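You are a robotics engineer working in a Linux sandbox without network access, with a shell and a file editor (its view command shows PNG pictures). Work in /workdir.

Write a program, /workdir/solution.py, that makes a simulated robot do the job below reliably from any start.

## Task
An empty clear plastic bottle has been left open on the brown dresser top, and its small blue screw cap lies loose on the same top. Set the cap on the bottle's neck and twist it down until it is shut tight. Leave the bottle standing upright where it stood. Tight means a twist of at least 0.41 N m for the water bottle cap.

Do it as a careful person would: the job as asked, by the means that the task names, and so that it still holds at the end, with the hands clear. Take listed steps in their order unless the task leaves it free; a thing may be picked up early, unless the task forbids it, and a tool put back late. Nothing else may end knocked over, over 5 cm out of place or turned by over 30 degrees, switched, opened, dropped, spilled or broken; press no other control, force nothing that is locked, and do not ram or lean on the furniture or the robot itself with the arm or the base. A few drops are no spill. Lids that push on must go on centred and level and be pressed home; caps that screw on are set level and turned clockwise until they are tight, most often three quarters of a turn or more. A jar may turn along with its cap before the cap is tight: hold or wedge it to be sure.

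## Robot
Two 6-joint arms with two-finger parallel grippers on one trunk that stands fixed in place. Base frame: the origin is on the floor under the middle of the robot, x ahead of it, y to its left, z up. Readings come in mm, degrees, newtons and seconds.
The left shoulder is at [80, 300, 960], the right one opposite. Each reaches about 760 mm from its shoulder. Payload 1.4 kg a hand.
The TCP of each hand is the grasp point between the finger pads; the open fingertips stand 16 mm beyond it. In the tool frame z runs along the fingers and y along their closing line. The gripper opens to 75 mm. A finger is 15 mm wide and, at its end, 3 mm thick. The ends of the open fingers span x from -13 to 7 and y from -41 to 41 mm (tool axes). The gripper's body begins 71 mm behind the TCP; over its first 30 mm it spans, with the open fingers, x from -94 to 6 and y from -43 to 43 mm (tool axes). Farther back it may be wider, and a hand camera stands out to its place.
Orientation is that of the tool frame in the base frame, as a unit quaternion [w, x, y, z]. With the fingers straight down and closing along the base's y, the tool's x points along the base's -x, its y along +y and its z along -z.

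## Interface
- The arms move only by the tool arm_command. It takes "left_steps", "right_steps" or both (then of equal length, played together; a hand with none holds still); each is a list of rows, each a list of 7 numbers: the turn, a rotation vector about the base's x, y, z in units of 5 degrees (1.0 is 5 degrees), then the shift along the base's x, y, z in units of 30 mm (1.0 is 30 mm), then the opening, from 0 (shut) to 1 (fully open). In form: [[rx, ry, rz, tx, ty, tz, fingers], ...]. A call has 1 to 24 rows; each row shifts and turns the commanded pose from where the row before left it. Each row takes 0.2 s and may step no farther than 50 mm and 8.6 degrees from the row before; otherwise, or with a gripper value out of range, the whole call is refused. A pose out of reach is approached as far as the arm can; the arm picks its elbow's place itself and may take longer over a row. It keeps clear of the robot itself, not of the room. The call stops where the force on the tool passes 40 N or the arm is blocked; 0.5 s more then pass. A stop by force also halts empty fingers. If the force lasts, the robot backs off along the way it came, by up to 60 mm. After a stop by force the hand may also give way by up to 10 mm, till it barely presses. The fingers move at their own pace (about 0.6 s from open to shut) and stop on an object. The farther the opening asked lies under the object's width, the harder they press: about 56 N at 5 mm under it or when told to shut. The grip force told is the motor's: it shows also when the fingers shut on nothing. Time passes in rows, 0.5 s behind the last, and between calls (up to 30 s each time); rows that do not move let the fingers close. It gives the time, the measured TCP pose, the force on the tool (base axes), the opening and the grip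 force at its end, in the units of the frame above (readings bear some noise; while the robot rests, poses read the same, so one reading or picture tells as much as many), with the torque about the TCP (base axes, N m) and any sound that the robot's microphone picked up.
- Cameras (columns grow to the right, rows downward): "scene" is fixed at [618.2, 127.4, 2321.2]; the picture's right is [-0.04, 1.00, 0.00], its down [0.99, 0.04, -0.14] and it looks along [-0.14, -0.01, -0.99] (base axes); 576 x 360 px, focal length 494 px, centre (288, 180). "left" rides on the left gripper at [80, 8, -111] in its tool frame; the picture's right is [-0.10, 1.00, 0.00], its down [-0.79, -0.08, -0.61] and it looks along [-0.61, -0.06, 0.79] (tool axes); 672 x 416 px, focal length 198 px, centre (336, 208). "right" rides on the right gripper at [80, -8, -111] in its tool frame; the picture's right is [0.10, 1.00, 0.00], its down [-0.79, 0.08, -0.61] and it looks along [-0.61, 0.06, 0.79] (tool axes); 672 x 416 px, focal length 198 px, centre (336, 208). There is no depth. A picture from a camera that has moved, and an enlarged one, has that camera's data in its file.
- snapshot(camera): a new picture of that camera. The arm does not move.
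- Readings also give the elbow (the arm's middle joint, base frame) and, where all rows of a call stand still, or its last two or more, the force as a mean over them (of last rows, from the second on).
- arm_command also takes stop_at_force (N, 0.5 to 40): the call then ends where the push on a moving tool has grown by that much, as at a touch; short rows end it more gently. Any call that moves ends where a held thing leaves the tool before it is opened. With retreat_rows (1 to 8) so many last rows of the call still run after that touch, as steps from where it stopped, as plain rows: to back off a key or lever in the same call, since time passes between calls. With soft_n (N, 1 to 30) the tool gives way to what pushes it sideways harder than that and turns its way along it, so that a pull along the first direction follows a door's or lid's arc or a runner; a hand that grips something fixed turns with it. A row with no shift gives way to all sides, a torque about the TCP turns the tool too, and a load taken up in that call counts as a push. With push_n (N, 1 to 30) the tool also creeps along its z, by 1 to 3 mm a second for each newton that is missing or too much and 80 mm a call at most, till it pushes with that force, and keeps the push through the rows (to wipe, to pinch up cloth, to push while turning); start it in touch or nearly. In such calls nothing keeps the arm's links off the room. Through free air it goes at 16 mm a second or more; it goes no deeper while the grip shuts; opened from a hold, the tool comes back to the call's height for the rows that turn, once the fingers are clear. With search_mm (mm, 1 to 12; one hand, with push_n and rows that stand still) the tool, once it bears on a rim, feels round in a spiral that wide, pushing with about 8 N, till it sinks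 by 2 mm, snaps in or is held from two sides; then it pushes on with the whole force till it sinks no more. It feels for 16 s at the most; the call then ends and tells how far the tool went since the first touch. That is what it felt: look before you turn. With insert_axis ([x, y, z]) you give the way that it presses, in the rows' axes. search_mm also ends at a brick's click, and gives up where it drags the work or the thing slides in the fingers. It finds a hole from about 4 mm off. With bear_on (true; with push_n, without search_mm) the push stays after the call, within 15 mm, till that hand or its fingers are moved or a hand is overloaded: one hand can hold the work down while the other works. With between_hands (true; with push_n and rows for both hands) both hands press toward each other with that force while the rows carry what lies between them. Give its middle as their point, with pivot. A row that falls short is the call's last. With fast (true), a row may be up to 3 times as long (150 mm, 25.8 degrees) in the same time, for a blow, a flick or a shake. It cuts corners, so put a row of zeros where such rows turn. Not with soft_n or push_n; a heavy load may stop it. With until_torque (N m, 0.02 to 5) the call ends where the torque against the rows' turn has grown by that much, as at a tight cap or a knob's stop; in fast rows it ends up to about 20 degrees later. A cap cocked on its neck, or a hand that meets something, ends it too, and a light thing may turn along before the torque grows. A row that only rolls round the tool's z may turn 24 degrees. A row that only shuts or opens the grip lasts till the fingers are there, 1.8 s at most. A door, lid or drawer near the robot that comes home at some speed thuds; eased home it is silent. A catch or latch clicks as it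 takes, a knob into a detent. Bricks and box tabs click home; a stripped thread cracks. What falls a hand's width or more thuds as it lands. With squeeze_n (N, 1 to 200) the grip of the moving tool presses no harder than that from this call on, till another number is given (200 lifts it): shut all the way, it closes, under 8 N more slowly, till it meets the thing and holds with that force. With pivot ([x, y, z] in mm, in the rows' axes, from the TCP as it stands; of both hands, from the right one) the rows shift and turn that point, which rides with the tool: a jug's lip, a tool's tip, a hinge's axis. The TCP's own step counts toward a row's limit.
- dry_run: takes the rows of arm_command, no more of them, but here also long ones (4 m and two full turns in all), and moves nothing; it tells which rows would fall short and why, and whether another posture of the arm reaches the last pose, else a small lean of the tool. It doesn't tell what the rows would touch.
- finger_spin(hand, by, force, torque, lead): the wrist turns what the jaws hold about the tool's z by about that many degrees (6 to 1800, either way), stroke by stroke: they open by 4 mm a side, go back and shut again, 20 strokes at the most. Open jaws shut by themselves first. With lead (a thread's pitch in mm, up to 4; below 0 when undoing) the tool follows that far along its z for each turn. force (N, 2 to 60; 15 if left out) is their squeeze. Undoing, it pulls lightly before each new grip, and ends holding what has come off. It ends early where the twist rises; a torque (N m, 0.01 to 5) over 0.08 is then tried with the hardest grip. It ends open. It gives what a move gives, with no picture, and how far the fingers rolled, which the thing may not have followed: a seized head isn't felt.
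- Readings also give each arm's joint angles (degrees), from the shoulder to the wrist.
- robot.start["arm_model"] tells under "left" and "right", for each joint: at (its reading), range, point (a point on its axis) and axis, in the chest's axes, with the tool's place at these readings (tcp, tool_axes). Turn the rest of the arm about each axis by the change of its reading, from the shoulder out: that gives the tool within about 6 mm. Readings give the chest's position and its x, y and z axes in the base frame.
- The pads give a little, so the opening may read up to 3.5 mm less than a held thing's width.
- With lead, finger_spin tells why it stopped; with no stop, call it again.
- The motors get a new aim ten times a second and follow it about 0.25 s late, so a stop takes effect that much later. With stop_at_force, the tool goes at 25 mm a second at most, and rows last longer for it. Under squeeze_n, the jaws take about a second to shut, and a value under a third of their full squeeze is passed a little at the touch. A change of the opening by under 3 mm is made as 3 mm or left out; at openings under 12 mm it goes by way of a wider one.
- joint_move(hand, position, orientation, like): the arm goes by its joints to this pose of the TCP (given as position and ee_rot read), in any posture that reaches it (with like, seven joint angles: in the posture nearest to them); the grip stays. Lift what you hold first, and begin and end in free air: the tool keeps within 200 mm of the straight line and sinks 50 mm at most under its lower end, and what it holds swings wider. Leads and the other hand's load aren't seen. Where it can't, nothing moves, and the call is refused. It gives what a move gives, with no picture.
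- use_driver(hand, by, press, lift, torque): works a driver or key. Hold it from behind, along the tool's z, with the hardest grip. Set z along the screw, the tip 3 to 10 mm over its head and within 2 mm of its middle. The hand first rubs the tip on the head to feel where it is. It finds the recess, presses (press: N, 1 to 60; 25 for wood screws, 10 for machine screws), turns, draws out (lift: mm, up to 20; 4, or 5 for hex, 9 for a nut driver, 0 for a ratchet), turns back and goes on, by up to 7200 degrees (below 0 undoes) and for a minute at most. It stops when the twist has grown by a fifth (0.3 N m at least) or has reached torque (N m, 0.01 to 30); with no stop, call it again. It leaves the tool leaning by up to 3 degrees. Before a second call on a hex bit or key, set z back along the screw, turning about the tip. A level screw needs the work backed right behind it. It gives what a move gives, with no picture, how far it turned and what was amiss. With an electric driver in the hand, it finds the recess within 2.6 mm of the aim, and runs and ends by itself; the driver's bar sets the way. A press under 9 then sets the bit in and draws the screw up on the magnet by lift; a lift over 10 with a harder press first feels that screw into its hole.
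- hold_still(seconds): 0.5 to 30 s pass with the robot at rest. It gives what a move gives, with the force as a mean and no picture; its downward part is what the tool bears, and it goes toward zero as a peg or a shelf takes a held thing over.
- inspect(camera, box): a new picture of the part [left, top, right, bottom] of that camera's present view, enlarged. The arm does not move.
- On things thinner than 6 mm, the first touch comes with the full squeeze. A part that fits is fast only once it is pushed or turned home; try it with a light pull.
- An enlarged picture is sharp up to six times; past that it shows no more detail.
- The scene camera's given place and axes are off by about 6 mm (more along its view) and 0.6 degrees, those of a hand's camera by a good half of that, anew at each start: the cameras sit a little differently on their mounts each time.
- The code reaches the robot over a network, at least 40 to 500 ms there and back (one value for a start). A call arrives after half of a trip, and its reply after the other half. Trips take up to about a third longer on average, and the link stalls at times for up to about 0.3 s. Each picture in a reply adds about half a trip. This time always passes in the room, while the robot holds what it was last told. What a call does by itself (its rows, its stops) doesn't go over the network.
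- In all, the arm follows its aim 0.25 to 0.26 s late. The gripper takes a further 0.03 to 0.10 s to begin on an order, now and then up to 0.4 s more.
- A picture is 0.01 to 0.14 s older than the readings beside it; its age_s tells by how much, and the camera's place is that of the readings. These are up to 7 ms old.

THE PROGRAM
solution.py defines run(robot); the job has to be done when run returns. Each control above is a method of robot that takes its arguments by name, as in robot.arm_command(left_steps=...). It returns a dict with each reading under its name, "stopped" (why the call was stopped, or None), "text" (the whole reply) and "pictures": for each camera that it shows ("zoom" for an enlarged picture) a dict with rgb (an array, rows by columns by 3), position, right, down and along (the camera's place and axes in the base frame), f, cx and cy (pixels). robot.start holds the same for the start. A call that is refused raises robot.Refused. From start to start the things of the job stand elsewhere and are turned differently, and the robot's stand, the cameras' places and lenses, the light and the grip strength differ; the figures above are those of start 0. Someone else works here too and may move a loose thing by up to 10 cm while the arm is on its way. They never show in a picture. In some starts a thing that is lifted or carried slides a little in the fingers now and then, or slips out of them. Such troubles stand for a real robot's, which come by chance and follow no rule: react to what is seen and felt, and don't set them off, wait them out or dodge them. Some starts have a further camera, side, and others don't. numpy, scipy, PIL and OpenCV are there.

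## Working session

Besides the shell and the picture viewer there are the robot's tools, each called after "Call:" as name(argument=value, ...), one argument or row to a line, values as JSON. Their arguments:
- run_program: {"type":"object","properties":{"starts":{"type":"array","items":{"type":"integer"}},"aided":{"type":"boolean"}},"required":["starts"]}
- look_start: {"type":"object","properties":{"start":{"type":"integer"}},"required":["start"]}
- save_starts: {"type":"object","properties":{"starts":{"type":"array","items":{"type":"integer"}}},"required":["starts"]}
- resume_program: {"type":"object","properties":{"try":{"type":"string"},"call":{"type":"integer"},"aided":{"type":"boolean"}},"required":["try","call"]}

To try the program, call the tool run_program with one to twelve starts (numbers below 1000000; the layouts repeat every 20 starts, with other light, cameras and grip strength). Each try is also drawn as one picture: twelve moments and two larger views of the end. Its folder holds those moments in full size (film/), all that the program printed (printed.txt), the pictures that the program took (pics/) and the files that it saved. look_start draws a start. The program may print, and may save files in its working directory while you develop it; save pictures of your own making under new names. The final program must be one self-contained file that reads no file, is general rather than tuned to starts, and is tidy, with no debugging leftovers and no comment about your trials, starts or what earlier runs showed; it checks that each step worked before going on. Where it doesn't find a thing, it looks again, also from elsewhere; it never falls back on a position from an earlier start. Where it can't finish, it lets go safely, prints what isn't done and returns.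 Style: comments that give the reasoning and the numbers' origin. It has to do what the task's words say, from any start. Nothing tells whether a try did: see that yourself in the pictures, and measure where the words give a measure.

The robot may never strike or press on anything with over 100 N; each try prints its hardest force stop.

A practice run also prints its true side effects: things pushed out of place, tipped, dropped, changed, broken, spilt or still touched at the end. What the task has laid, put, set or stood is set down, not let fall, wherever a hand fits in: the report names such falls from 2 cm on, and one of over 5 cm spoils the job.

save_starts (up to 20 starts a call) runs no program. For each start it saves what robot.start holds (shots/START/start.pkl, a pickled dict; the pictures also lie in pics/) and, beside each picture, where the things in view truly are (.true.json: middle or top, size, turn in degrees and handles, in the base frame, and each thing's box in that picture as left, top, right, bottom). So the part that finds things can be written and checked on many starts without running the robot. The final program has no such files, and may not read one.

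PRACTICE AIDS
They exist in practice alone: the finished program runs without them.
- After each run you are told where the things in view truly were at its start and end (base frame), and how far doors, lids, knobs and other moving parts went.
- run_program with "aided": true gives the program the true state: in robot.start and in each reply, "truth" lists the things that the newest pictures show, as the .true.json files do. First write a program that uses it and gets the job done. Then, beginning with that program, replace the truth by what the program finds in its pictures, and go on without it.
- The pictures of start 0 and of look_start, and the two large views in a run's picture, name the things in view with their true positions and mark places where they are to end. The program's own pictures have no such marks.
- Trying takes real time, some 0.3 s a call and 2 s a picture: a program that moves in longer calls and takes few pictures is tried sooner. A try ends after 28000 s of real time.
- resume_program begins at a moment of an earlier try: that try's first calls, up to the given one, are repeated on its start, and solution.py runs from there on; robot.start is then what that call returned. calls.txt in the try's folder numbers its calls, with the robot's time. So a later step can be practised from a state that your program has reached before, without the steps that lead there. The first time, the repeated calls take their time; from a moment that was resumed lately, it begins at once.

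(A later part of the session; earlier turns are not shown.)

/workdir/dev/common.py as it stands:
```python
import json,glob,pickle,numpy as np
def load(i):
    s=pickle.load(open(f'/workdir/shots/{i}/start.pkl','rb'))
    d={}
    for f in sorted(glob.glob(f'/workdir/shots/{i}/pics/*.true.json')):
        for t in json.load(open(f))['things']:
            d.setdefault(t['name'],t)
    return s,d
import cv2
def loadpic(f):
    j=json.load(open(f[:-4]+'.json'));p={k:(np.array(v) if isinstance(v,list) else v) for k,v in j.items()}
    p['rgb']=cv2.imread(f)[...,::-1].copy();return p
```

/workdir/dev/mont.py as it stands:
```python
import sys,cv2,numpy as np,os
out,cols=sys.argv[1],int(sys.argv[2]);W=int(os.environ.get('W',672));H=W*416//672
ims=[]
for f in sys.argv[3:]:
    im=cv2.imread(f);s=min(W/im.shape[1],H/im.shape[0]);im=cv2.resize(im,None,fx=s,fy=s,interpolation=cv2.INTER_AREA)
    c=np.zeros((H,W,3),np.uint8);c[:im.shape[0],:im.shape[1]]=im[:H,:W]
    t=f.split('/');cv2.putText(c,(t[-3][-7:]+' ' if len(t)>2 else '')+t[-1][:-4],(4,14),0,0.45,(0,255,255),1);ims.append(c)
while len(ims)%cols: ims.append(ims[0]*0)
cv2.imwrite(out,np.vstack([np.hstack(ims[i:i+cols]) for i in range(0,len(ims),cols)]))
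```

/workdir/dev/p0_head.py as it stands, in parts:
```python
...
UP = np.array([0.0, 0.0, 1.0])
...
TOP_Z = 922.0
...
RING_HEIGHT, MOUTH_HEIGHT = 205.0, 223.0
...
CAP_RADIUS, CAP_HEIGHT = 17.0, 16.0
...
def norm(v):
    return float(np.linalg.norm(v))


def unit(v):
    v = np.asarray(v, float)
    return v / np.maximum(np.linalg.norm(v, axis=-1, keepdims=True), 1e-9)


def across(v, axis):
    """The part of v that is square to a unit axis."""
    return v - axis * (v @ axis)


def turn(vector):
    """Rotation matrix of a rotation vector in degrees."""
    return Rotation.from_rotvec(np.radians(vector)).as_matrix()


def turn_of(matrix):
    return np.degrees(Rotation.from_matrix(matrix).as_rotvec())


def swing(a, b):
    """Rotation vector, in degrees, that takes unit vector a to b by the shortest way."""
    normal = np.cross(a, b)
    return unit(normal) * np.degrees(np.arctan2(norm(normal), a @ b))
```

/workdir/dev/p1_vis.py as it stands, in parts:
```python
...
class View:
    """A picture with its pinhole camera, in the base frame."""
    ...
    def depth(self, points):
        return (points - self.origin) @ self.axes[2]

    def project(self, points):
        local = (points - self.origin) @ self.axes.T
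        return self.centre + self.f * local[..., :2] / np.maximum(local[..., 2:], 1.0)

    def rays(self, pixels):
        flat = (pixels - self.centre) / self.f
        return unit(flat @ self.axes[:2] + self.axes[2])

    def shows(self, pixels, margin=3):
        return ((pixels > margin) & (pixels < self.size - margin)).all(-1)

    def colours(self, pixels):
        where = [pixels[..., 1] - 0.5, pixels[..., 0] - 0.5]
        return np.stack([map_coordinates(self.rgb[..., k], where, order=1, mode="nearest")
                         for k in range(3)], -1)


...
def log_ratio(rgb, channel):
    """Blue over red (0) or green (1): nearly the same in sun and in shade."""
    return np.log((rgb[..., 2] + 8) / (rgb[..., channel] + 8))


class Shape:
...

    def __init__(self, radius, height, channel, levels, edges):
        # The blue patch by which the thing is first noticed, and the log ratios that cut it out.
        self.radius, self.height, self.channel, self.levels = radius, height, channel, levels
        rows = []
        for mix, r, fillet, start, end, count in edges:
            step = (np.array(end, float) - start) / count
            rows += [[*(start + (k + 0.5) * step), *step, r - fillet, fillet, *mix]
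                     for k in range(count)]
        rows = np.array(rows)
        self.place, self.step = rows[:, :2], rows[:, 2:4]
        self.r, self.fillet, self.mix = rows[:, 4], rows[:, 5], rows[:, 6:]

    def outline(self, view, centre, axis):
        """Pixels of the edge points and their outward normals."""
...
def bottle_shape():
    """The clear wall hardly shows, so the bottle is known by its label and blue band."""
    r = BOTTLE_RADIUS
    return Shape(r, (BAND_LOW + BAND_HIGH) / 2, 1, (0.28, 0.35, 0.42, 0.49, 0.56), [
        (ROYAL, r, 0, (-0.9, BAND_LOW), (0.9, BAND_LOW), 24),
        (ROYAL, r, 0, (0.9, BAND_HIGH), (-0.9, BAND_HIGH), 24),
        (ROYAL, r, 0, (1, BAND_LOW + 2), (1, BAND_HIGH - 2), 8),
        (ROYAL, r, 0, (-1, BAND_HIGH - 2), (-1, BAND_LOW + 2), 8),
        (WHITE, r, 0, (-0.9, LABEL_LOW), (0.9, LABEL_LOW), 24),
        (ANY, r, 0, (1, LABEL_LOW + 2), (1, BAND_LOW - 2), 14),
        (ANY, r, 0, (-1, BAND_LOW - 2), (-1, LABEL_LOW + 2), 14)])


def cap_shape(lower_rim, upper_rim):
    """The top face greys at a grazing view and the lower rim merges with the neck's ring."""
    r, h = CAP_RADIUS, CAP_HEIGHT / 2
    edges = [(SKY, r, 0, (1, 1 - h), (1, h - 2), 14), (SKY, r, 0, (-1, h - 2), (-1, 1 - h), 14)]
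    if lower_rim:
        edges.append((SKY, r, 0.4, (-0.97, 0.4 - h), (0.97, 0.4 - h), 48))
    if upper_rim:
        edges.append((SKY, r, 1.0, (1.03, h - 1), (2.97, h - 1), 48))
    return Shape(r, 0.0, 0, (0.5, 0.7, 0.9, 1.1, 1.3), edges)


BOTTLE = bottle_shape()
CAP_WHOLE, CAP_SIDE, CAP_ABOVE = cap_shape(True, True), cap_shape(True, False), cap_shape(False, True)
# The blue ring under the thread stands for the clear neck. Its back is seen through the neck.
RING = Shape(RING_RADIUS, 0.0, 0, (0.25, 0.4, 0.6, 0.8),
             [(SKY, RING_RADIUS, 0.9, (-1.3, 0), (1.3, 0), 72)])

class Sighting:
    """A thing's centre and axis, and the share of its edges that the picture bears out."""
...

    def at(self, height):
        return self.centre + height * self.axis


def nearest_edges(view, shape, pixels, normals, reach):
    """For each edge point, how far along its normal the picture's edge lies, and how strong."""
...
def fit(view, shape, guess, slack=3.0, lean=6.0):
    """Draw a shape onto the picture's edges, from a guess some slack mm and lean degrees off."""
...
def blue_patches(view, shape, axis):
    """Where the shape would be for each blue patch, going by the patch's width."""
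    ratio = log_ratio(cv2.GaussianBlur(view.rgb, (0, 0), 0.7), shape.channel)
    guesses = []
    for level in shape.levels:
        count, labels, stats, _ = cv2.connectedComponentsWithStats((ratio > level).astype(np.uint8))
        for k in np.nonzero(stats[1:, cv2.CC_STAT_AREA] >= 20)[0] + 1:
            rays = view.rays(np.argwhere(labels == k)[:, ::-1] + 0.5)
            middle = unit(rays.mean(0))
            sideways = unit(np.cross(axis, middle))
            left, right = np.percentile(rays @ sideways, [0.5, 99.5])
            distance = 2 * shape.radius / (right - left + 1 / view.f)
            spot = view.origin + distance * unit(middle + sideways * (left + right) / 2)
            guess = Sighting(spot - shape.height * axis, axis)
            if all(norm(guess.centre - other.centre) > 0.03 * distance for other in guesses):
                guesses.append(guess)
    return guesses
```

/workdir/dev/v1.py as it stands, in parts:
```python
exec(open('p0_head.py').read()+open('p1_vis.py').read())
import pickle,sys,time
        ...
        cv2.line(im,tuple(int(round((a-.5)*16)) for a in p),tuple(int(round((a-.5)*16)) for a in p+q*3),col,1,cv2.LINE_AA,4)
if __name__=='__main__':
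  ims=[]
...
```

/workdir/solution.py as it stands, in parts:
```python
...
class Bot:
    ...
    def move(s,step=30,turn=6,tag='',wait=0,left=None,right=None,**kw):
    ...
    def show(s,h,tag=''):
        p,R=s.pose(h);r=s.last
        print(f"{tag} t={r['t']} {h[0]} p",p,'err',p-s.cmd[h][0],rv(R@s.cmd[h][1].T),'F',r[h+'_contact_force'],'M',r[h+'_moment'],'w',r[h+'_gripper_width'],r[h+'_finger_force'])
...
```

```bash
cd /workdir/dev; python3 - <<'E'
s=open('p1_vis.py').read()
old=s[s.index("            spot = view.origin + distance * unit(middle"):]
new='''            sight = unit(middle + sideways * (left + right) / 2)
            # The patch is the whole thing, or just its near wall, 3/4 of a radius before the axis.
            level_sight = across(sight, axis)
            for bulge in (0.0, 0.75 * shape.radius):
                near = view.origin + sight * (distance - bulge / max(norm(level_sight), 0.3))
                guess = Sighting(near + bulge * unit(level_sight) - shape.height * axis, axis)
                if all(norm(guess.centre - other.centre) > 0.015 * distance for other in guesses):
                    guesses.append(guess)
    return guesses


def stands_out(view, shape, thing):
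    """Whether the blue edges have the shape's own blue within and less of it without."""
    pixels, normals = shape.outline(view, thing.centre, thing.axis)
    blue = (shape.mix.min(1) < 0) & view.shows(pixels)
    if not blue.any():
        return False
    inset = min(shape.inset * view.f / max(view.depth(thing.at(shape.height)), 30.0), 8.0)
    inside, outside = (log_ratio(view.colours(pixels[blue] + k * normals[blue]), shape.channel)
                       for k in (-inset, max(inset, 4.0)))
    return np.median(inside) > shape.levels[0] and np.median(inside - outside) > 0.5 * shape.levels[0]


def sightings(view, shape, guesses, least=0.6):
    """The guesses that grow into a good fit, best first."""
    found = [fit(view, shape, guess) for guess in guesses]
    found = [thing for thing in found if thing.quality >= least and stands_out(view, shape, thing)]
    return sorted(found, key=lambda thing: -thing.quality)


def recognise(view, shape, guess, within):
    """The thing that lies within so many mm of the guess, or None."""
    def near(thing, margin=0.0):
        return (norm(thing.at(shape.height) - guess.at(shape.height)) < within + margin
                and thing.axis @ guess.axis > 0.85)

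    found = [thing for thing in sightings(view, shape, [guess]) if near(thing)]
    if not found or found[0].quality < 0.85:
        others = [patch for patch in blue_patches(view, shape, guess.axis) if near(patch, 25.0)]
        found += [thing for thing in sightings(view, shape, others) if near(thing)]
    if not found:
        return None
    # A second pass from the best fit frees it from the pull of its guess.
    return fit(view, shape, max(found, key=lambda thing: thing.quality), slack=1.5)


def fingertip(view, seed, expected):
    """The pixel at the end of the dark finger that covers the seed pixel, or None."""
    if not view.shows(np.array([seed, expected]), 45).all():
        return None
    grey = cv2.GaussianBlur(view.rgb.max(-1), (0, 0), 1)
    (su, sv), (eu, ev) = seed.astype(int), expected.astype(int)
    finger = np.median(grey[sv - 8:sv + 8, su - 8:su + 8])
    wall = np.median(grey[ev - 40:ev + 10, eu - 40:eu + 40])
    _, labels = cv2.connectedComponents((grey < finger + 0.4 * (wall - finger)).astype(np.uint8))
    if wall < 1.5 * finger or labels[sv, su] == 0:
        return None
    dark = np.argwhere(labels == labels[sv, su])
    return dark[dark[:, 0] < dark[:, 0].min() + 6].mean(0)[::-1] + 0.5


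'''
s=s.replace(old,new)
s=s.replace("def __init__(self, radius, height, channel, levels, edges):","def __init__(self, radius, height, channel, levels, inset, edges):")
s=s.replace("        rows = []\n","        self.inset = inset\n        rows = []\n")
s=s.replace("(0.28, 0.35, 0.42, 0.49, 0.56), [","(0.28, 0.35, 0.42, 0.49, 0.56), 4.0, [")
s=s.replace("(0.5, 0.7, 0.9, 1.1, 1.3), edges)","(0.6, 0.8, 1.0, 1.2, 1.4), 3.0, edges)")
s=s.replace("(0.25, 0.4, 0.6, 0.8),\n","(0.25, 0.4, 0.6, 0.8), 0.9,\n")
s=s.replace('''    def at(self, height):
        return self.centre + height * self.axis
''','''    def at(self, height):
        return self.centre + height * self.axis
''')
open('p1_vis.py','w').write(s)
E
cat > p2_arm.py <<'E'
# -------------------------------------------------------------------- arms

class Trouble(Exception):
    """A step has failed."""


# Where the open fingers' ends show, in the tool frame: 16 mm beyond the TCP as specified, half
# the 75 mm opening plus half a tip to the side, and at the corner that faces the camera.
TIP = np.array([6.5, 39.2, 15.5])


class Arm:
    """One arm and its hand camera. Moves are steps from the measured pose, so whatever lead the
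    command needs against sag and friction is carried along from move to move."""

    def __init__(self, robot, name, readings):
        self.robot, self.name, self.readings = robot, name, readings
        self.opening = 1.0
        self.camera_error = np.zeros(3)
        lens = View(robot.start["pictures"][name])
        self.lens_origin = (lens.origin - self.position) @ self.frame
        self.lens_axes, self.lens = lens.axes @ self.frame, lens

    def reading(self, what):
        return np.array(self.readings[f"{self.name}_{what}"], float)

    @property
    def position(self):
        return self.reading("position")

    @property
    def frame(self):
        return Rotation.from_quat(np.roll(self.reading("ee_rot"), -1)).as_matrix()

    @property
    def width(self):
        return float(self.reading("gripper_width"))

    def aim(self, spot, tilt, roll=0.0):
        """Tool frame in the arm's own plane through a spot: tilt 0 is down, 90 is level."""
        side = 300.0 if self.name == "left" else -300.0
        heading = np.degrees(np.arctan2(spot[1] - side, spot[0] - 60.0))
        return turn([0, 0, heading]) @ turn([0, -tilt, 0]) @ np.diag([-1.0, 1, -1]) @ turn([0, 0, roll])

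    def row(self, by, spin):
        return [*(np.asarray(spin) / 5).tolist(), *(np.asarray(by) / 30).tolist(), self.opening]

    def reaches(self, position, frame):
        row = self.row(position - self.position, turn_of(frame @ self.frame.T))
        return "fall short" not in self.robot.dry_run(**{f"{self.name}_steps": [row]})["text"]

    def step(self, by=(0, 0, 0), spin=(0, 0, 0), pace=25.0, rate=6.0, rest=0, **options):
        """Shift (mm) and turn (degrees), at most pace and rate a row. Returns why it stopped."""
        count = int(max(1, np.ceil(norm(by) / pace), np.ceil(norm(spin) / rate)))
        rows = [self.row(np.divide(by, count), np.divide(spin, count))] * count
        rows += [self.row(np.zeros(3), np.zeros(3))] * rest
        for first in range(0, len(rows), 24):
            reply = self.robot.arm_command(**{f"{self.name}_steps": rows[first:first + 24]}, **options)
            self.readings.update(reply)
            if reply["stopped"]:
                return reply["stopped"]
        return None

    def go(self, position, frame=None, within=15.0, pace=25.0, tries=5):
        """Move in a straight line, then close what gap the soft joints leave."""
        frame = self.frame if frame is None else frame
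        for _ in range(tries):
            stopped = self.step(position - self.position, turn_of(frame @ self.frame.T), pace)
            if stopped:
                raise Trouble(f"the {self.name} arm was stopped ({stopped})")
            if norm(position - self.position) < within and norm(turn_of(frame @ self.frame.T)) < 2 + within / 3:
                return True
        return False

    def open(self, opening=1.0):
        self.opening = opening
        self.step(rest=2)

    def close(self, squeeze):
        self.opening = 0.0
        self.step(rest=4, squeeze_n=squeeze)

    def in_hand(self, thing):
        return Sighting((thing.centre - self.position) @ self.frame, thing.axis @ self.frame)

    def in_base(self, thing):
        return Sighting(self.position + self.frame @ thing.centre, self.frame @ thing.axis)

    def look(self, spot=None, radius=0.0):
        """The whole view, or an enlargement (four times at most) of a ball round a spot."""
        shift = self.frame @ self.camera_error
        if spot is None:
            return View(self.robot.snapshot(camera=self.name)["pictures"][self.name], shift)
        lens = self.lens
        lens.origin = self.position + self.frame @ self.lens_origin + shift
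        lens.axes = self.lens_axes @ self.frame.T
        pixels = lens.project(spot + radius * np.vstack([lens.axes, -lens.axes]))
        low, high = pixels.min(0), pixels.max(0)
        size = lens.size * np.clip(((high - low) / lens.size).max(), 0.25, 1.0)
        corner = np.clip((low + high - size) / 2, 0, lens.size - size)
        reply = self.robot.inspect(camera=self.name, box=[*corner.tolist(), *(corner + size).tolist()])
        return View(reply["pictures"]["zoom"], shift)

    def sight(self, shape, guess, within):
        """Look for a thing near where it should be."""
        view = self.look(guess.at(shape.height), 1.3 * shape.radius + 0.6 * within)
        return recognise(view, shape, guess, within)

    def calibrate(self):
        """Find the camera's seat on its mount from the open fingertips, seen against a light wall."""
        def base(x, y, z):
            return self.position + self.frame @ [x, y, z]

        view = self.look(base(TIP[0], 0, TIP[2] - 6), 10.0)
        tips = [fingertip(view, view.project(base(0, 41 * side, -6)), view.project(base(*TIP * [1, side, 1])))
                for side in (-1, 1)]
        if tips[0] is None or tips[1] is None:
            return False
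        first, second = view.rays(np.array(tips)) @ self.frame
        span = np.array([0, 2 * TIP[1], 0])
        far, near = np.linalg.lstsq(np.stack([second, -first], 1), span, rcond=None)[0]
        middle = (view.origin - self.position) @ self.frame + (far * second + near * first) / 2
        error = TIP * [1, 0, 1] - middle
        # The mount is off by some 4 mm; a far larger error or a skew pair is a false find.
        if norm(error) > 14 or norm(far * second - near * first - span) > 1.5:
            return False
        self.camera_error = self.camera_error + error
        return True


E
cat > p3_task.py <<'E'
# --------------------------------------------------------------------- job

GRIP_HEIGHT = 120.0
GRIP_DEPTH = 15.0
WORK_SPOT = np.array([380.0, 200.0, 930.0])
LEFT_PARK = np.array([330.0, 330.0, 1150.0])


class Job:
    def __init__(self, robot):
        readings = dict(robot.start)
        self.left, self.right = Arm(robot, "left", readings), Arm(robot, "right", readings)
        self.home = None
        self.bottle = None
        self.cap = None
        self.ring = None

    def prepare(self):
        for arm, y in ((self.left, 300.0), (self.right, -300.0)):
            spot = np.array([370.0, y, 1030.0])
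            arm.go(spot, arm.aim(spot, 5), within=40)
            for height, tilt in ((1180.0, 66), (1220.0, 72), (1150.0, 78)):
                spot = np.array([370.0, 0.85 * y, height])
                arm.go(spot, arm.aim([600, 0.4 * y], tilt), within=40)
                if arm.calibrate():
                    break

    def scan(self, arm, shapes, height):
        view = arm.look()

        def on_top(thing):
            return thing.centre[0] > 400 and abs(thing.centre[2] - height) < 15 + 0.15 * norm(thing.centre - view.origin)

        tried = []
        for shape in shapes:
            guesses = [patch for patch in blue_patches(view, shape, UP) if on_top(patch)]
            for rough in [thing for thing in sightings(view, shape, guesses) if on_top(thing)]:
                if len(tried) < 6 and all(norm(rough.centre - other) > 20 for other in tried):
                    tried.append(rough.centre)
                    thing = arm.sight(shape, rough, 40)
                    if thing is not None and thing.quality > 0.75 and on_top(thing):
                        return thing
        return None

    def search(self, arm, shapes, height, outlooks):
        for spot, target, tilt in outlooks:
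            arm.go(np.array(spot, float), arm.aim(target, tilt), within=40)
            thing = self.scan(arm, shapes, height)
            if thing is not None:
                return thing
        return None

    def find_bottle(self):
        bottle = self.search(self.right, [BOTTLE], TOP_Z, [
            ((390, -170, 1170), (620, -20), 55), ((380, -60, 1150), (620, 50), 52),
            ((380, -280, 1200), (620, -200), 50)])
        if bottle is None:
            raise Trouble("the bottle was not found")
        return bottle

    def bottle_grip(self, bottle):
        arm = self.right
        spot = bottle.at(GRIP_HEIGHT)
        for tilt in (84, 88, 92):
            frame = turn(swing(UP, bottle.axis)) @ arm.aim(spot, tilt)
            ahead = unit(across(frame[:, 2], bottle.axis))
            if arm.reaches(spot + GRIP_DEPTH * ahead, frame):
                break
        return spot, frame, ahead

    def take_bottle(self):
        arm = self.right
        self.left.go(LEFT_PARK, self.left.aim(LEFT_PARK, 50), within=40)
        bottle = self.find_bottle()
        for back, lift, within in ((120, 35, 15), (70, 10, 4), (30, 0, 3), (-GRIP_DEPTH, 0, 3)):
            for _ in range(4):
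                spot, frame, ahead = self.bottle_grip(bottle)
                goal = spot - back * ahead + lift * bottle.axis
                arm.go(goal, frame, within, pace=25 if back > 100 else 10)
                bottle = arm.sight(BOTTLE, bottle, 45 if back > 100 else 25)
                if bottle is None:
                    raise Trouble("the bottle was lost from view")
                if norm(bottle.at(GRIP_HEIGHT) - spot) < within:
                    break
        self.home = (bottle, arm.frame)
        self.bottle = arm.in_hand(bottle)
        arm.close(30)
        self.check_bottle()
        arm.go(arm.position + 55 * UP, within=12, pace=10)
        self.check_bottle()

    def check_bottle(self):
        arm = self.right
        bottle = arm.sight(BOTTLE, arm.in_base(self.bottle), 25) if 44 < arm.width < 62 else None
        if bottle is None:
            raise Trouble("the bottle is not in the hand")
        self.bottle = arm.in_hand(bottle)
        return bottle

    def carry_bottle(self, mouth, within=15.0, pace=25.0):
        arm = self.right
        frame = arm.aim(mouth, 88)
        frame = turn(swing(frame @ self.bottle.axis, UP)) @ frame
        arm.go(mouth - frame @ self.bottle.at(MOUTH_HEIGHT), frame, within, pace)

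    def present_bottle(self):
        self.carry_bottle(np.array([390.0, 40.0, TOP_Z + MOUTH_HEIGHT + 60]), 30)
        self.carry_bottle(np.array([385.0, 80.0, WORK_SPOT[2]]), 30)
        self.check_bottle()
        self.carry_bottle(WORK_SPOT, 8)

    def find_cap(self):
        cap = self.search(self.left, [CAP_WHOLE, CAP_SIDE], TOP_Z + CAP_HEIGHT / 2, [
            ((420, 240, 1120), (620, 200), 42), ((420, 120, 1150), (620, 20), 45),
            ((400, 330, 1180), (620, 330), 45)])
        if cap is None:
            raise Trouble("the cap was not found")
        return cap

    def cap_grip(self, cap):
        arm = self.left
        for tilt in range(34, 53, 3):
            frame = turn(swing(UP, cap.axis)) @ arm.aim(cap.centre, tilt)
            spot = cap.at(10.0) - 4.0 * unit(across(frame[:, 2], cap.axis))
            if arm.reaches(spot + 10 * frame[:, 2], frame):
                return spot, frame
        raise Trouble("the cap lies out of reach")

    def take_cap(self):
        arm = self.left
        cap = self.find_cap()
        arm.opening = 0.8
        for back, lift, within in ((70, 15, 15), (25, 5, 4), (0, 0, 2.5)):
            for _ in range(4):
                spot, frame = self.cap_grip(cap)
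                goal = spot - back * frame[:, 2] + lift * cap.axis
                arm.go(goal, frame, within, pace=25 if back > 50 else 8)
                seen = arm.sight(CAP_SIDE, cap, 50 if back > 50 else 20)
                if seen is None:
                    raise Trouble("the cap was lost from view")
                cap, moved = seen, norm(seen.centre - cap.centre)
                if moved < within:
                    break
        self.cap = arm.in_hand(cap)
        arm.close(30)
        self.check_cap()
        arm.go(arm.position + 45 * UP - [15, 0, 0], within=12, pace=10)
        self.check_cap()

    def check_cap(self):
        arm = self.left
        cap = arm.sight(CAP_SIDE, arm.in_base(self.cap), 12) if 27 < arm.width < 38 else None
        if cap is None:
            raise Trouble("the cap is not in the hand")
        self.cap = arm.in_hand(cap)
        return cap

    def gauge(self, within=12.0):
        arm = self.left
        guess = arm.in_base(self.cap)
        view = arm.look((guess.centre + self.ring.centre) / 2, norm(guess.centre - self.ring.centre) / 2 + 8 + within)
        cap, ring = recognise(view, CAP_SIDE, guess, 12), recognise(view, RING, self.ring, within)
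        if cap is None or ring is None:
            raise Trouble("the cap and the neck are not both in view")
        self.cap, self.ring = arm.in_hand(cap), ring
        offset = cap.at(-CAP_HEIGHT / 2) - ring.at(MOUTH_HEIGHT - RING_HEIGHT)
        return cap, offset @ ring.axis, across(offset, ring.axis)

    def nudge(self, cap, by, axis=None, share=1.0, pace=3.0):
        arm = self.left
        spin = np.zeros(3) if axis is None else share * swing(cap.axis, axis)
        lever = arm.position - cap.at(-CAP_HEIGHT / 2)
        stopped = arm.step(by + turn(spin) @ lever - lever, spin, pace, 3.0)
        if stopped:
            raise Trouble(f"the left arm was stopped ({stopped})")

    def set_cap(self):
        arm = self.left
        bottle = self.check_bottle()
        self.ring = Sighting(bottle.at(RING_HEIGHT), bottle.axis)
        over = bottle.at(MOUTH_HEIGHT + 55)
        frame = arm.aim(over, 45)
        frame = turn(swing(frame @ self.cap.axis, bottle.axis)) @ frame
        arm.go(over - frame @ self.cap.centre, frame, 8)
        cap, height, offset = self.gauge(60)
        for attempt in range(4):
            ahead = unit(across(arm.frame[:, 2], self.ring.axis))
            for goal, within in ((20, 4.0), (9, 1.5), (4, 1.0)):
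                for _ in range(6):
                    up = self.ring.axis
                    tipped = unit(up + np.tan(np.radians(12)) * ahead)
                    error = 3 * ahead - offset
                    if norm(error) < within and abs(goal - height) < 2.5 and norm(swing(cap.axis, tipped)) < 3:
                        break
                    self.nudge(cap, error + (goal - height) * up, tipped, pace=8 if goal > 10 else 3)
                    cap, height, offset = self.gauge()
            up = self.ring.axis
            self.nudge(cap, -(height + 3) * up - 2 * ahead)
            pulled = 0.0
            while True:
                cap, height, offset = self.gauge()
                if height < -3 or pulled >= 30 or offset @ ahead < -3:
                    break
                self.nudge(cap, -4 * ahead - 1.5 * up - 0.7 * across(offset, ahead))
                pulled += 4
            if height < -1.5:
                for share in (0.5, 1.0, 1.0):
                    self.nudge(cap, -5 * up + 0.3 * pulled * ahead, self.ring.axis, share, 2.0)
                    cap, height, offset = self.gauge()
                    if share == 1 and height < -7.5:
                        break
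                if height < -6 and norm(offset) < 3:
                    arm.open(0.8)
                    return arm.in_base(self.cap)
            for _ in range(4):
                self.nudge(cap, (12 - height) * self.ring.axis)
                cap, height, offset = self.gauge()
                if height > 7:
                    break
        raise Trouble("the cap would not go onto the neck")

    def centre_on_cap(self, cap, roll, depth, within):
        arm = self.left
        for _ in range(6):
            frame = turn(swing(UP, cap.axis)) @ arm.aim(cap.centre, 0, roll)
            error = cap.at(depth) - arm.position
            spin = turn_of(frame @ arm.frame.T)
            if norm(error) < within and norm(spin) < 4:
                break
            arm.step(error, spin, 8.0, 8.0)
            seen = arm.sight(CAP_ABOVE, cap, 25)
            if seen is None:
                raise Trouble("the cap was lost from view")
            cap = seen
        return cap

    def twist_reading(self, axis):
        return self.left.reading("moment") @ axis, self.right.reading("moment") @ axis

    def tighten(self, cap):
        arm = self.left
        arm.go(arm.position + 40 * cap.axis, within=12, pace=12)
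        arm.go(cap.at(45), turn(swing(UP, cap.axis)) @ arm.aim(cap.centre, 0, -80), 8)
        cap = arm.sight(CAP_ABOVE, cap, 40)
        if cap is None:
            raise Trouble("the cap was lost from view")
        for stroke in range(6):
            cap = self.centre_on_cap(cap, -80, 22, 4)
            cap = self.centre_on_cap(cap, -80, 10, 1.5)
            self.cap = arm.in_hand(cap)
            arm.close(40)
            stopped = None
            for _ in range(4):
                axis = arm.in_base(self.cap).axis
                stopped = arm.step(-0.8 * axis, -40 * axis, rate=8.0, until_torque=0.5)
                if stopped:
                    break
            cap = arm.in_base(self.cap)
            arm.open(0.8)
            cap = arm.sight(CAP_ABOVE, cap, 25)
            if cap is None:
                raise Trouble("the cap was lost from view")
            if stopped:
                return cap
            arm.step(12 * cap.axis, pace=8)
            arm.step(spin=160 * cap.axis, rate=8.0)
            cap = arm.sight(CAP_ABOVE, cap, 25)
            if cap is None:
                raise Trouble("the cap was lost from view")
        raise Trouble("the cap did not come tight")

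    def inspect_cap(self, cap):
        arm = self.left
        arm.go(arm.position + 45 * cap.axis, within=12, pace=12)
        frame = arm.aim(cap.centre, 45)
        arm.go(cap.at(35), frame, 10)
        view = arm.look(cap.at(-8), 40)
        cap = recognise(view, CAP_SIDE, cap, 40)
        if cap is not None:
            ring = recognise(view, RING, Sighting(cap.at(-13.5), cap.axis), 10)

    def return_bottle(self):
        arm = self.right
        self.left.go(self.left.position + [-10, 40, 90], within=40)
        self.left.go(LEFT_PARK, self.left.aim(LEFT_PARK, 50), within=40)
        home, frame = self.home
        self.check_bottle()
        self.carry_bottle(np.array([385.0, 80.0, WORK_SPOT[2]]), 30)
        self.carry_bottle(np.array([390.0, 40.0, TOP_Z + MOUTH_HEIGHT + 65]), 15)
        for lift, within in ((50, 10), (15, 4), (5, 3)):
            self.check_bottle()
            upright = turn(swing(frame @ self.bottle.axis, home.axis)) @ frame
            arm.go(home.at(lift) - upright @ self.bottle.centre, upright, within, 20 if lift > 20 else 6)
        pushed = 0.0
        for _ in range(12):
            before = arm.position
            arm.step(-3 * home.axis, pace=2)
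            sunk = (before - arm.position) @ home.axis
            height = (arm.in_base(self.bottle).centre - home.centre) @ home.axis
            pushed = pushed + 3 - sunk if sunk < 1.5 else 0.0
            if pushed > 7 and height < 5:
                break
        bottle = self.check_bottle()
        arm.open()
        bottle = arm.sight(BOTTLE, bottle, 25)
        ahead = unit(across(arm.frame[:, 2], home.axis))
        arm.go(bottle.at(GRIP_HEIGHT + 5) - 25 * ahead, within=6, pace=8)
        arm.go(bottle.at(GRIP_HEIGHT + 35) - 120 * ahead, within=20, pace=15)
        bottle = arm.sight(BOTTLE, bottle, 30)
        if bottle is None or bottle.axis @ home.axis < 0.98:
            raise Trouble("the bottle is not seen standing")

    def do(self):
        self.prepare()
        self.take_bottle()
        self.present_bottle()
        self.take_cap()
        cap = self.tighten(self.set_cap())
        self.inspect_cap(cap)
        self.return_bottle()


def run(robot):
    try:
        Job(robot).do()
        print("Done: the cap is tight and the bottle stands where it stood.")
    except Trouble as trouble:
        print(f"Not done: {trouble}.")
E
cat > dbg.py <<'E'


# ---- dev logging
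import sys as _sys
np.set_printoptions(precision=1,suppress=True,linewidth=200)
_log=open('log.txt','w');_st={'n':0,'t':0}
def L(*a):
    print(*a,file=_log,flush=True)
def _who():
    f=_sys._getframe(2);names=[]
    while f:
        if isinstance(f.f_locals.get('self'),Job) and not f.f_code.co_name.startswith(('_','<')): names.append(f.f_code.co_name)
        f=f.f_back
    return '/'.join(names[::-1][1:])
def _T(r):
    t=r.get('truth')
    if not t: return ''
    return ' '.join(f"{x['name'][6:]}:{x['centre']} y{x['yaw']:.0f} t{x.get('tilt')}" for x in t if x['name'].startswith('water'))
class _R:
    def __init__(s,r): s.r=r;s.start=r.start;s.Refused=r.Refused
    def __getattr__(s,k):
        fn=getattr(s.r,k)
        def call(**kw):
            r=fn(**kw);_st['n']+=1
            if k=='arm_command':
                h='left' if 'left_steps' in kw else 'right';S=np.array(kw[h+'_steps']);p=np.array(r[h+'_position']);R=Rotation.from_quat(np.roll(r[h+'_ee_rot'],-1)).as_matrix()
                p0,R0=_st.get(h,(p,R));_st[h]=(p,R);o='right' if h=='left' else 'left'
                L(f"#{_st['n']} t{r['t']:.0f} {_who()} {h[0]} cmd",S[:,3:6].sum(0)*30,S[:,:3].sum(0)*5,'got',p-p0,turn_of(R@R0.T),'p',p.round(),f"w{r[h+'_gripper_width']} F",np.array(r[h+'_contact_force']).round(),f"Mz {r[h+'_moment'][2]} {r[o+'_moment'][2]}",r['stopped'] or '',*[f'{a}={b}' for a,b in r.items() if 'sound' in a or 'hear' in a])
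                if r['stopped']: L('    TEXT',r['text'][:300].replace('\n',' | '))
            elif k in('inspect','snapshot'):
                t=_T(r)
                if t: L(f"#{_st['n']}   truth",t)
            return r
        return call
_rec=recognise
def recognise(view,shape,guess,within):
    s=_rec(view,shape,guess,within);name=[k for k,v in globals().items() if v is shape][0]
    L(f"#{_st['n']}   {name}",*(('NONE guess',guess.centre) if s is None else (s.centre,'d',s.centre-guess.centre,'ax',s.axis[:2]*57.3,f'q{s.quality:.2f}')))
    return s
def _wrap(cls,name,show):
    fn=getattr(cls,name)
    def w(self,*a,**k):
        r=fn(self,*a,**k);show(self,r);return r
    setattr(cls,name,w)
_wrap(Arm,'calibrate',lambda s,r:L('   CAL',s.name,r,s.camera_error))
_wrap(Job,'gauge',lambda s,r:L(f'      GAUGE h {r[1]:.1f} off',r[2][:2],'tilt',(r[0].axis-s.ring.axis)[:2]*57.3))
_wrap(Job,'check_cap',lambda s,r:L('      INHAND cap',s.cap.centre,s.cap.axis*57.3))
_wrap(Job,'check_bottle',lambda s,r:L('      INHAND bottle',s.bottle.at(GRIP_HEIGHT),s.bottle.axis*57.3))
_run=run
def run(robot):
    _run(_R(robot))
E
cat > build.sh <<'E'
cd /workdir/dev
if [ "$1" = final ]; then cat p0_head.py p1_vis.py p2_arm.py p3_task.py > ../solution.py; else cat p0_head.py p1_vis.py p2_arm.py p3_task.py dbg.py $1 > ../solution.py; fi
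python3 -m py_compile ../solution.py && rm -rf ../__pycache__
E
sh build.sh
```

```text
(no output)
```

Call:
run_program(
  starts=[17],
  aided=true,
)

```text
start 17: the program ran to its end; ended at 20 s after 20 calls; force stops 0; side effects: none; picture: runs/017_start17/film.png
truly, at the start (base frame, mm): water bottle middle [669.0, -40.0, 1033.0], turned -83.0 degrees; walnut middle [575.0, -267.0, 938.0], turned 110.0 degrees; walnut middle [592.0, -297.0, 942.0], turned 42.0 degrees; walnut middle [595.0, -226.0, 939.0], turned 123.0 degrees; nut bowl middle [624.0, -260.0, 940.0], turned -180.0 degrees; water bottle cap middle [620.0, 220.0, 930.0], turned -180.0 degrees; walnut middle [631.0, -264.0, 941.0], turned 25.0 degrees; walnut middle [633.0, -226.0, 941.0], turned -21.0 degrees; walnut middle [643.0, -295.0, 939.0], turned 60.0 degrees; walnut middle [665.0, -244.0, 942.0], turned -129.0 degrees; dresser top drawer middle [663.0, 170.0, 785.0], slid to 0.0 (shut 0.0, open 300.0); pomegranate middle [660.0, -459.0, 957.0], turned -175.0 degrees; pomegranate middle [606.0, -522.0, 953.0], turned 114.0 degrees; pomegranate bowl middle [644.0, -530.0, 948.0], turned -180.0 degrees; sideboard left door middle [520.0, -248.0, 515.0], turned to 0.0 degrees (shut 0.0, open 95.0); pomegranate middle [630.0, -613.0, 963.0], turned -76.0 degrees
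truly, at the end (base frame, mm): water bottle middle [669.0, -40.0, 1033.0], turned -83.0 degrees; rock sugar tin lid middle [813.0, -100.0, 1025.0], turned to -0.0 degrees (shut 0.0, open 115.0); nougat tin lid middle [813.0, 10.0, 1025.0], turned to -0.0 degrees (shut 0.0, open 115.0); rock sugar tin middle [814.0, -100.0, 972.0], turned -90.0 degrees; walnut middle [633.0, -226.0, 941.0], turned -21.0 degrees; nougat tin middle [814.0, 10.0, 972.0], turned -90.0 degrees; walnut middle [595.0, -226.0, 939.0], turned 123.0 degrees; walnut middle [665.0, -244.0, 942.0], turned -129.0 degrees; walnut middle [631.0, -264.0, 941.0], turned 25.0 degrees; melon seeds tin lid middle [813.0, -210.0, 1025.0], turned to -0.0 degrees (shut 0.0, open 115.0); nut bowl middle [624.0, -260.0, 940.0], turned -180.0 degrees; mulberries tin lid middle [813.0, 120.0, 1025.0], turned to -0.0 degrees (shut 0.0, open 115.0); walnut middle [575.0, -267.0, 938.0], turned 110.0 degrees; melon seeds tin middle [814.0, -210.0, 972.0], turned -90.0 degrees; mulberries tin middle [814.0, 120.0, 972.0], turned -90.0 degrees; walnut middle [643.0, -295.0, 939.0], turned 60.0 degrees
truly, parts that move: dresser top drawer slides from 0 (shut) to 300 (open) mm: 0 at the start, 0 to 0 on the way, 0 at the end; sideboard left door turns from 0 (shut) to 95 (open) degrees: 0 at the start, 0 to 0 on the way, 0 at the end; store light switch turns from -7 (shut) to 7 (open) degrees: 7 at the start, 7 to 7 on the way, 7 at the end; rock sugar tin lid turns from 0 (shut) to 115 (open) degrees: -0 at the start, -0 to -0 on the way, -0 at the end; nougat tin lid turns from 0 (shut) to 115 (open) degrees: -0 at the start, -0 to -0 on the way, -0 at the end; melon seeds tin lid turns from 0 (shut) to 115 (open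) degrees: -0 at the start, -0 to -0 on the way, -0 at the end; mulberries tin lid turns from 0 (shut) to 115 (open) degrees: -0 at the start, -0 to -0 on the way, -0 at the end
Not done: the bottle was lost from view.
```

```bash
cd /workdir/runs/017_start17; cat log.txt; ls pics | grep png
```

```text
#1 t2 prepare l cmd [-27.2  -2.3 145.2] [-0.3 -4.9  0.1] got [0. 0. 0.] [0. 0. 0.] p [ 371.  301. 1024.] w75.0 F [ 0.  0. -1.] Mz 0.0 -0.02 
#2 t5 prepare l cmd [ -1.3 -45.8 155.8] [-10.  -61.1 -16.5] got [ -1.7 -47.1 161.1] [ -9.8 -61.4 -16.1] p [ 370.  254. 1185.] w75.0 F [ 1. -0.  4.] Mz 0.05 0.02 
#3   truth bottle:[669.0, -40.0, 1033.0] y-83 t0 bottle cap:[620.0, 220.0, 930.0] y-180 t0
   CAL left True [ 2.1 -1.  -0. ]
#4 t6 prepare r cmd [-26.1  -2.9 145.9] [-0.3 -5.3 -0.6] got [0. 0. 0.] [0. 0. 0.] p [ 368. -301. 1026.] w75.0 F [-3.  0. -4.] Mz 0.0 0.01 
#5 t9 prepare r cmd [  1.9  45.7 154.5] [  9.7 -61.2  16.1] got [  2.3  46.2 158.7] [  9.5 -61.5  15.1] p [ 370. -254. 1184.] w75.0 F [ 0. -1. -1.] Mz -0.01 0.05 
#6   truth bottle:[669.0, -40.0, 1033.0] y-83 t0 bottle cap:[620.0, 220.0, 930.0] y-180 t0
   CAL right True [ 0.1  0.3 -1.8]
#7 t11 take_bottle l cmd [-39.6  76.3 -35.1] [ 1.7 16.3 24.2] got [-39.7  75.7 -35.6] [ 1.4 16.  23.2] p [ 330.  329. 1150.] w75.0 F [ 0.  2. -0.] Mz -0.11 -0.07 
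#8 t12 take_bottle/find_bottle/search r cmd [ 19.6  84.6 -14.2] [-4.6 10.5  9. ] got [ 20.7  83.6 -13.4] [-4.8  9.6  9.8] p [ 391. -171. 1171.] w75.0 F [-3. -2. -6.] Mz 0.03 -0.02 
#9   truth bottle:[669.0, -40.0, 1033.0] y-83 t0 bottle cap:[620.0, 220.0, 930.0] y-180 t0
#10   truth bottle:[669.0, -40.0, 1033.0] y-83 t0 bottle cap:[620.0, 220.0, 930.0] y-180 t0
#10   BOTTLE [657.2 -45.3 905.8] d [-14.5  -7.2  13.2] ax [ 2.  -0.4] q0.91
#12 t15 take_bottle r cmd [ 161.    77.8 -106.6] [ 12.8 -23.5  -4.6] got [ 161.5   77.9 -101.5] [ 12.9 -23.5  -4.5] p [ 553.  -93. 1069.] w75.0 F [-1. -1.  2.] Mz 0.05 -0.04 
#13   truth bottle:[669.0, -40.0, 1033.0] y-83 t0
#13   BOTTLE [667.5 -38.3 909.8] d [10.3  7.   4. ] ax [ 2.3 -0.5] q1.00
#15 t18 take_bottle r cmd [ 55.8  26.1 -27.3] [0.  0.3 0.1] got [ 52.4  23.7 -35. ] [-0.3  0.9  0.2] p [ 605.  -69. 1034.] w75.0 F [-4. -2. -0.] Mz 0.06 -0.04 
#16 t18 take_bottle r cmd [3.4 2.4 7.7] [ 0.4 -0.6 -0.1] got [ 4.6  2.8 11.2] [ 0.8 -1.2 -0.3] p [ 610.  -66. 1046.] w75.0 F [-5. -4. -1.] Mz 0.05 -0.06 
#17   truth bottle:[669.0, -40.0, 1033.0] y-83 t0
#17   BOTTLE [669.1 -37.9 911.8] d [1.6 0.5 2. ] ax [ 2.1 -0.6] q0.91
#19 t20 take_bottle r cmd [ 36.2  15.6 -13. ] [-0.3  0.3  0.2] got [ 36.6  15.8 -11.4] [-0.1 -0.1 -0.1] p [ 646.  -51. 1034.] w75.0 F [-9. -4. -1.] Mz 0.01 0.01 
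#20   truth bottle:[669.0, -40.0, 1033.0] y-83 t0
#20   BOTTLE NONE guess [669.1 -37.9 911.8]
000_left.png
000_right.png
000_scene.png
000_side.png
003_zoom.png
007_zoom.png
011_right.png
012_zoom.png
015_zoom.png
020_zoom.png
023_zoom.png
```

```bash
cd /workdir/dev; R=../runs/017_start17/pics; W=600 python3 mont.py m.png 3 $R/015_zoom.png $R/020_zoom.png $R/023_zoom.png; cat ../runs/017_start17/calls.txt | tail -5
```

```text
16 18.5 s arm_command
17 18.6 s inspect
18 18.8 s dry_run
19 20.4 s arm_command
20 20.4 s inspect
```

View /workdir/dev/m.png

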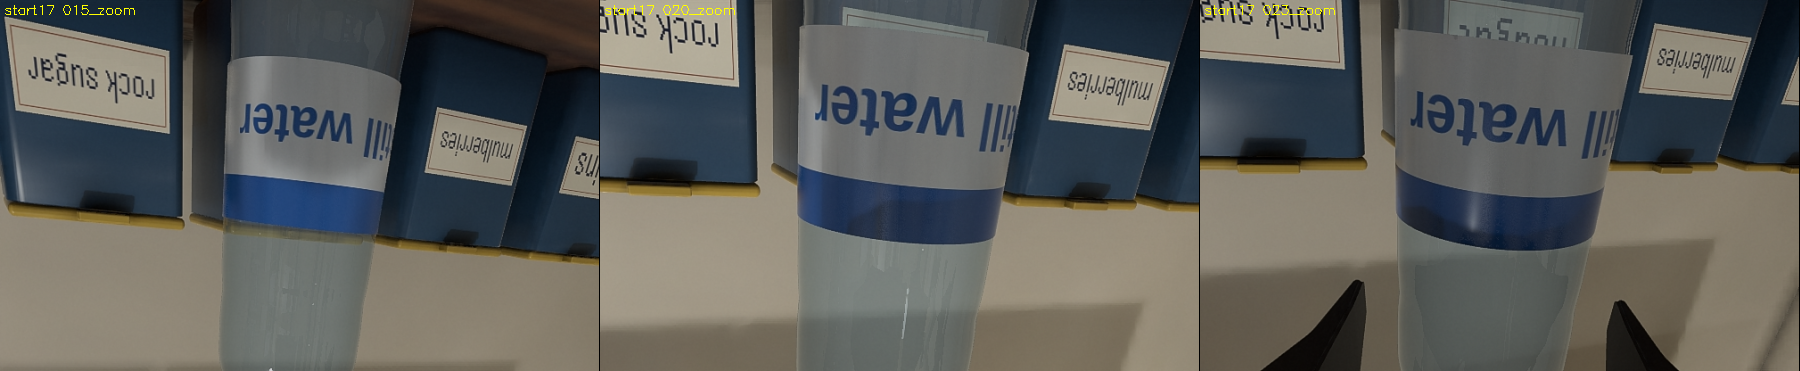

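```bash
cd /workdir/dev; python3 - <<'E'
s=open('dbg.py').read()
s=s.replace("""            elif k in('inspect','snapshot'):
""","""            elif k in('inspect','snapshot'):
                _st['pic']=_st.get('pic',-1)+1
""")
s=s.replace("""    return s
def _wrap""","""    _pickle.dump(dict(call=_st['n'],pic=_st['pic'],origin=view.origin,shape=name,guess=(guess.centre,guess.axis),within=within,got=None if s is None else (s.centre,s.axis,s.quality),who=_who()),_rf);_rf.flush()
    return s
def _wrap""")
s=s.replace("import sys as _sys","import sys as _sys,pickle as _pickle\n_rf=open('rec.pkl','wb')")
open('dbg.py','w').write(s)
E
cat > replay.py <<'E'
exec(open('/workdir/dev/p0_head.py').read()+open('/workdir/dev/p1_vis.py').read())
import pickle,glob,sys
from common import loadpic
np.set_printoptions(precision=2,suppress=True,linewidth=170)
def recs(run):
    pics=[f for f in sorted(glob.glob(run+'/pics/*.png'),key=lambda f:int(f.split('/')[-1].split('_')[0])) if not f.split('/')[-1].startswith('000_')]
    f=open(run+'/rec.pkl','rb')
    while True:
        try: r=pickle.load(f)
        except EOFError: return
        r['file']=pics[r['pic']];yield r
def view(r):
    v=View(loadpic(r['file']));v.origin=r['origin'];return v
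def draw(im,v,shape,s,col=(255,255,0)):
    px,n=shape.outline(v,s.centre,s.axis)
    for p,q in zip(px,n):
        cv2.line(im,tuple(int(round((a-.5)*16)) for a in p),tuple(int(round((a-.5)*16)) for a in p+q*4),col,1,cv2.LINE_AA,4)
if __name__=='__main__':
    # replay.py run:call ... -> overlay of guess (red) and fit (yellow)
    ims=[]
    for a in sys.argv[1:]:
        run,call=a.split(':');im=None
        for r in recs('/workdir/runs/'+run):
            if r['call']==int(call):
                v=view(r);sh=globals()[r['shape']];g=Sighting(*r['guess']);s=recognise(v,sh,g,r['within']);f=fit(v,sh,g)
                im=v.rgb.astype(np.uint8) if im is None else im
                print(a,r['shape'],'direct q%.2f'%f.quality,f.centre-g.centre,stands_out(v,sh,f),'rec',None if s is None else (s.centre-g.centre,s.quality))
                draw(im,v,sh,g,(255,0,0));draw(im,v,sh,s or f)
        cv2.putText(im,a,(4,14),0,.5,(255,255,0),1);ims.append(im[...,::-1])
    n=min(len(ims),3)
    while len(ims)%n: ims.append(ims[0]*0)
    m=np.vstack([np.hstack(ims[i:i+n]) for i in range(0,len(ims),n)])
    cv2.imwrite('/workdir/dev/m.png',m if n<3 else cv2.resize(m,None,fx=.75,fy=.75,interpolation=cv2.INTER_AREA))
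E
cat > v5.py <<'E'
from replay import *
v=View(loadpic('../runs/017_start17/pics/023_zoom.png'));g=Sighting([669.1,-37.9,911.8],[.036,-.01,1])
f=fit(v,BOTTLE,g);print(f.quality,f.centre-g.centre,stands_out(v,BOTTLE,f))
px,n=BOTTLE.outline(v,f.centre,f.axis);o,s=nearest_edges(v,BOTTLE,px,n,2.5);print(s.round(1));print(o.round(1))
print(v.colours(px-n*8)[:64:4],log_ratio(v.colours(px-n*8),1)[:64:4],log_ratio(v.colours(px+n*8),1)[:64:4])
E
python3 v5.py
```

```text
0.9224137931034483 [2.12 0.54 1.18] False
[ 2.   3.9  4.9  6.2  6.4  6.8  6.8  7.1  7.1  7.8  6.9  7.6  6.3  4.6  6.1  7.1  7.9  7.4  6.9  6.6  6.   5.9  4.   1.3  8.   6.3  4.6  3.8  3.5  3.6  4.2  4.3  6.
  6.5  5.5  5.9  7.3  6.2  6.3  6.4  5.4  5.9  6.   5.6  5.3  5.2  4.9  5.7  4.6  4.9  5.6  5.9  6.1  6.2  6.4  7.1  5.3  5.5  5.1  5.3  5.4  5.4  5.1  5.1 20.9 10.5
 11.5 13.9 14.1 13.1 13.4  0.2  8.5  0.5  7.3  3.1  7.7  0.5 12.6 -0.2  1.  10.9 12.4 12.6 16.   9.5  1.6 18.5 22.7 23.9 23.1 23.3 16.7 15.9 15.4 15.4 15.5 14.8 14.
 13.9 14.6 19.7  6.4 11.1 29.7 28.3 23.3 16.1 19.3 14.  18.4 21.4 22.8 25.2 28.5 29. ]
[ 0.5  0.2  0.3  0.4  0.3  0.4  0.4  0.6  0.5  0.6  0.6  0.6  0.6  0.6  0.6  0.4  0.5  0.5  0.4  0.3  0.2  0.3  0.4  0.7  0.1  0.3  0.1 -0.1  0.1 -0.2 -0.3 -0.4 -0.2
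 -0.4 -0.2 -0.4 -0.3 -0.2 -0.3 -0.2 -0.1 -0.1 -0.1  0.   0.  -0.   0.3  0.3 -1.4 -0.6 -0.1  0.   0.1  0.1 -0.  -0.3  0.   0.   0.1  0.1 -0.  -0.1 -0.  -0.1 -0.5 -0.1
 -0.5 -0.3 -0.3 -0.4 -0.1  2.2 -0.1  3.  -0.2  2.7 -0.5  3.  -0.2  2.8  2.9 -0.2 -0.4 -0.4 -0.4 -0.3 -1.7 -0.5  0.6  0.7  0.6  0.6  0.6  0.4  0.5  0.6  0.5  0.6  0.4
  0.4  0.5  0.4 -0.3  0.9  0.8  0.6  0.8  0.8  0.9  0.6  0.6  0.6  0.6  0.7  0.7  0.6]
[[135.22 126.89 111.  ]
 [ 35.55  45.9   66.69]
 [ 30.49  45.    71.39]
 [ 43.72  55.47  78.36]
 [ 25.15  41.24  69.15]
 [ 39.49  49.69  69.14]
 [ 46.89  49.89  59.02]
 [ 30.04  34.46  43.7 ]
 [ 23.    33.01  51.99]
 [  6.28  24.63  48.27]
 [ 27.04  37.1   55.95]
 [ 37.    44.78  60.78]
 [ 52.64  56.33  64.39]
 [ 49.74  56.42  73.  ]
 [ 50.23  54.48  66.03]
 [ 50.1   54.1   66.01]] [-0.13  0.33  0.4   0.31  0.45  0.29  0.15  0.2   0.38  0.54  0.35  0.26  0.12  0.23  0.17  0.18] [-0.05 -0.02 -0.01 -0.01 -0.01 -0.03 -0.11 -0.05 -0.02 -0.03 -0.04 -0.06 -0.11 -0.12 -0.13 -0.14]
```

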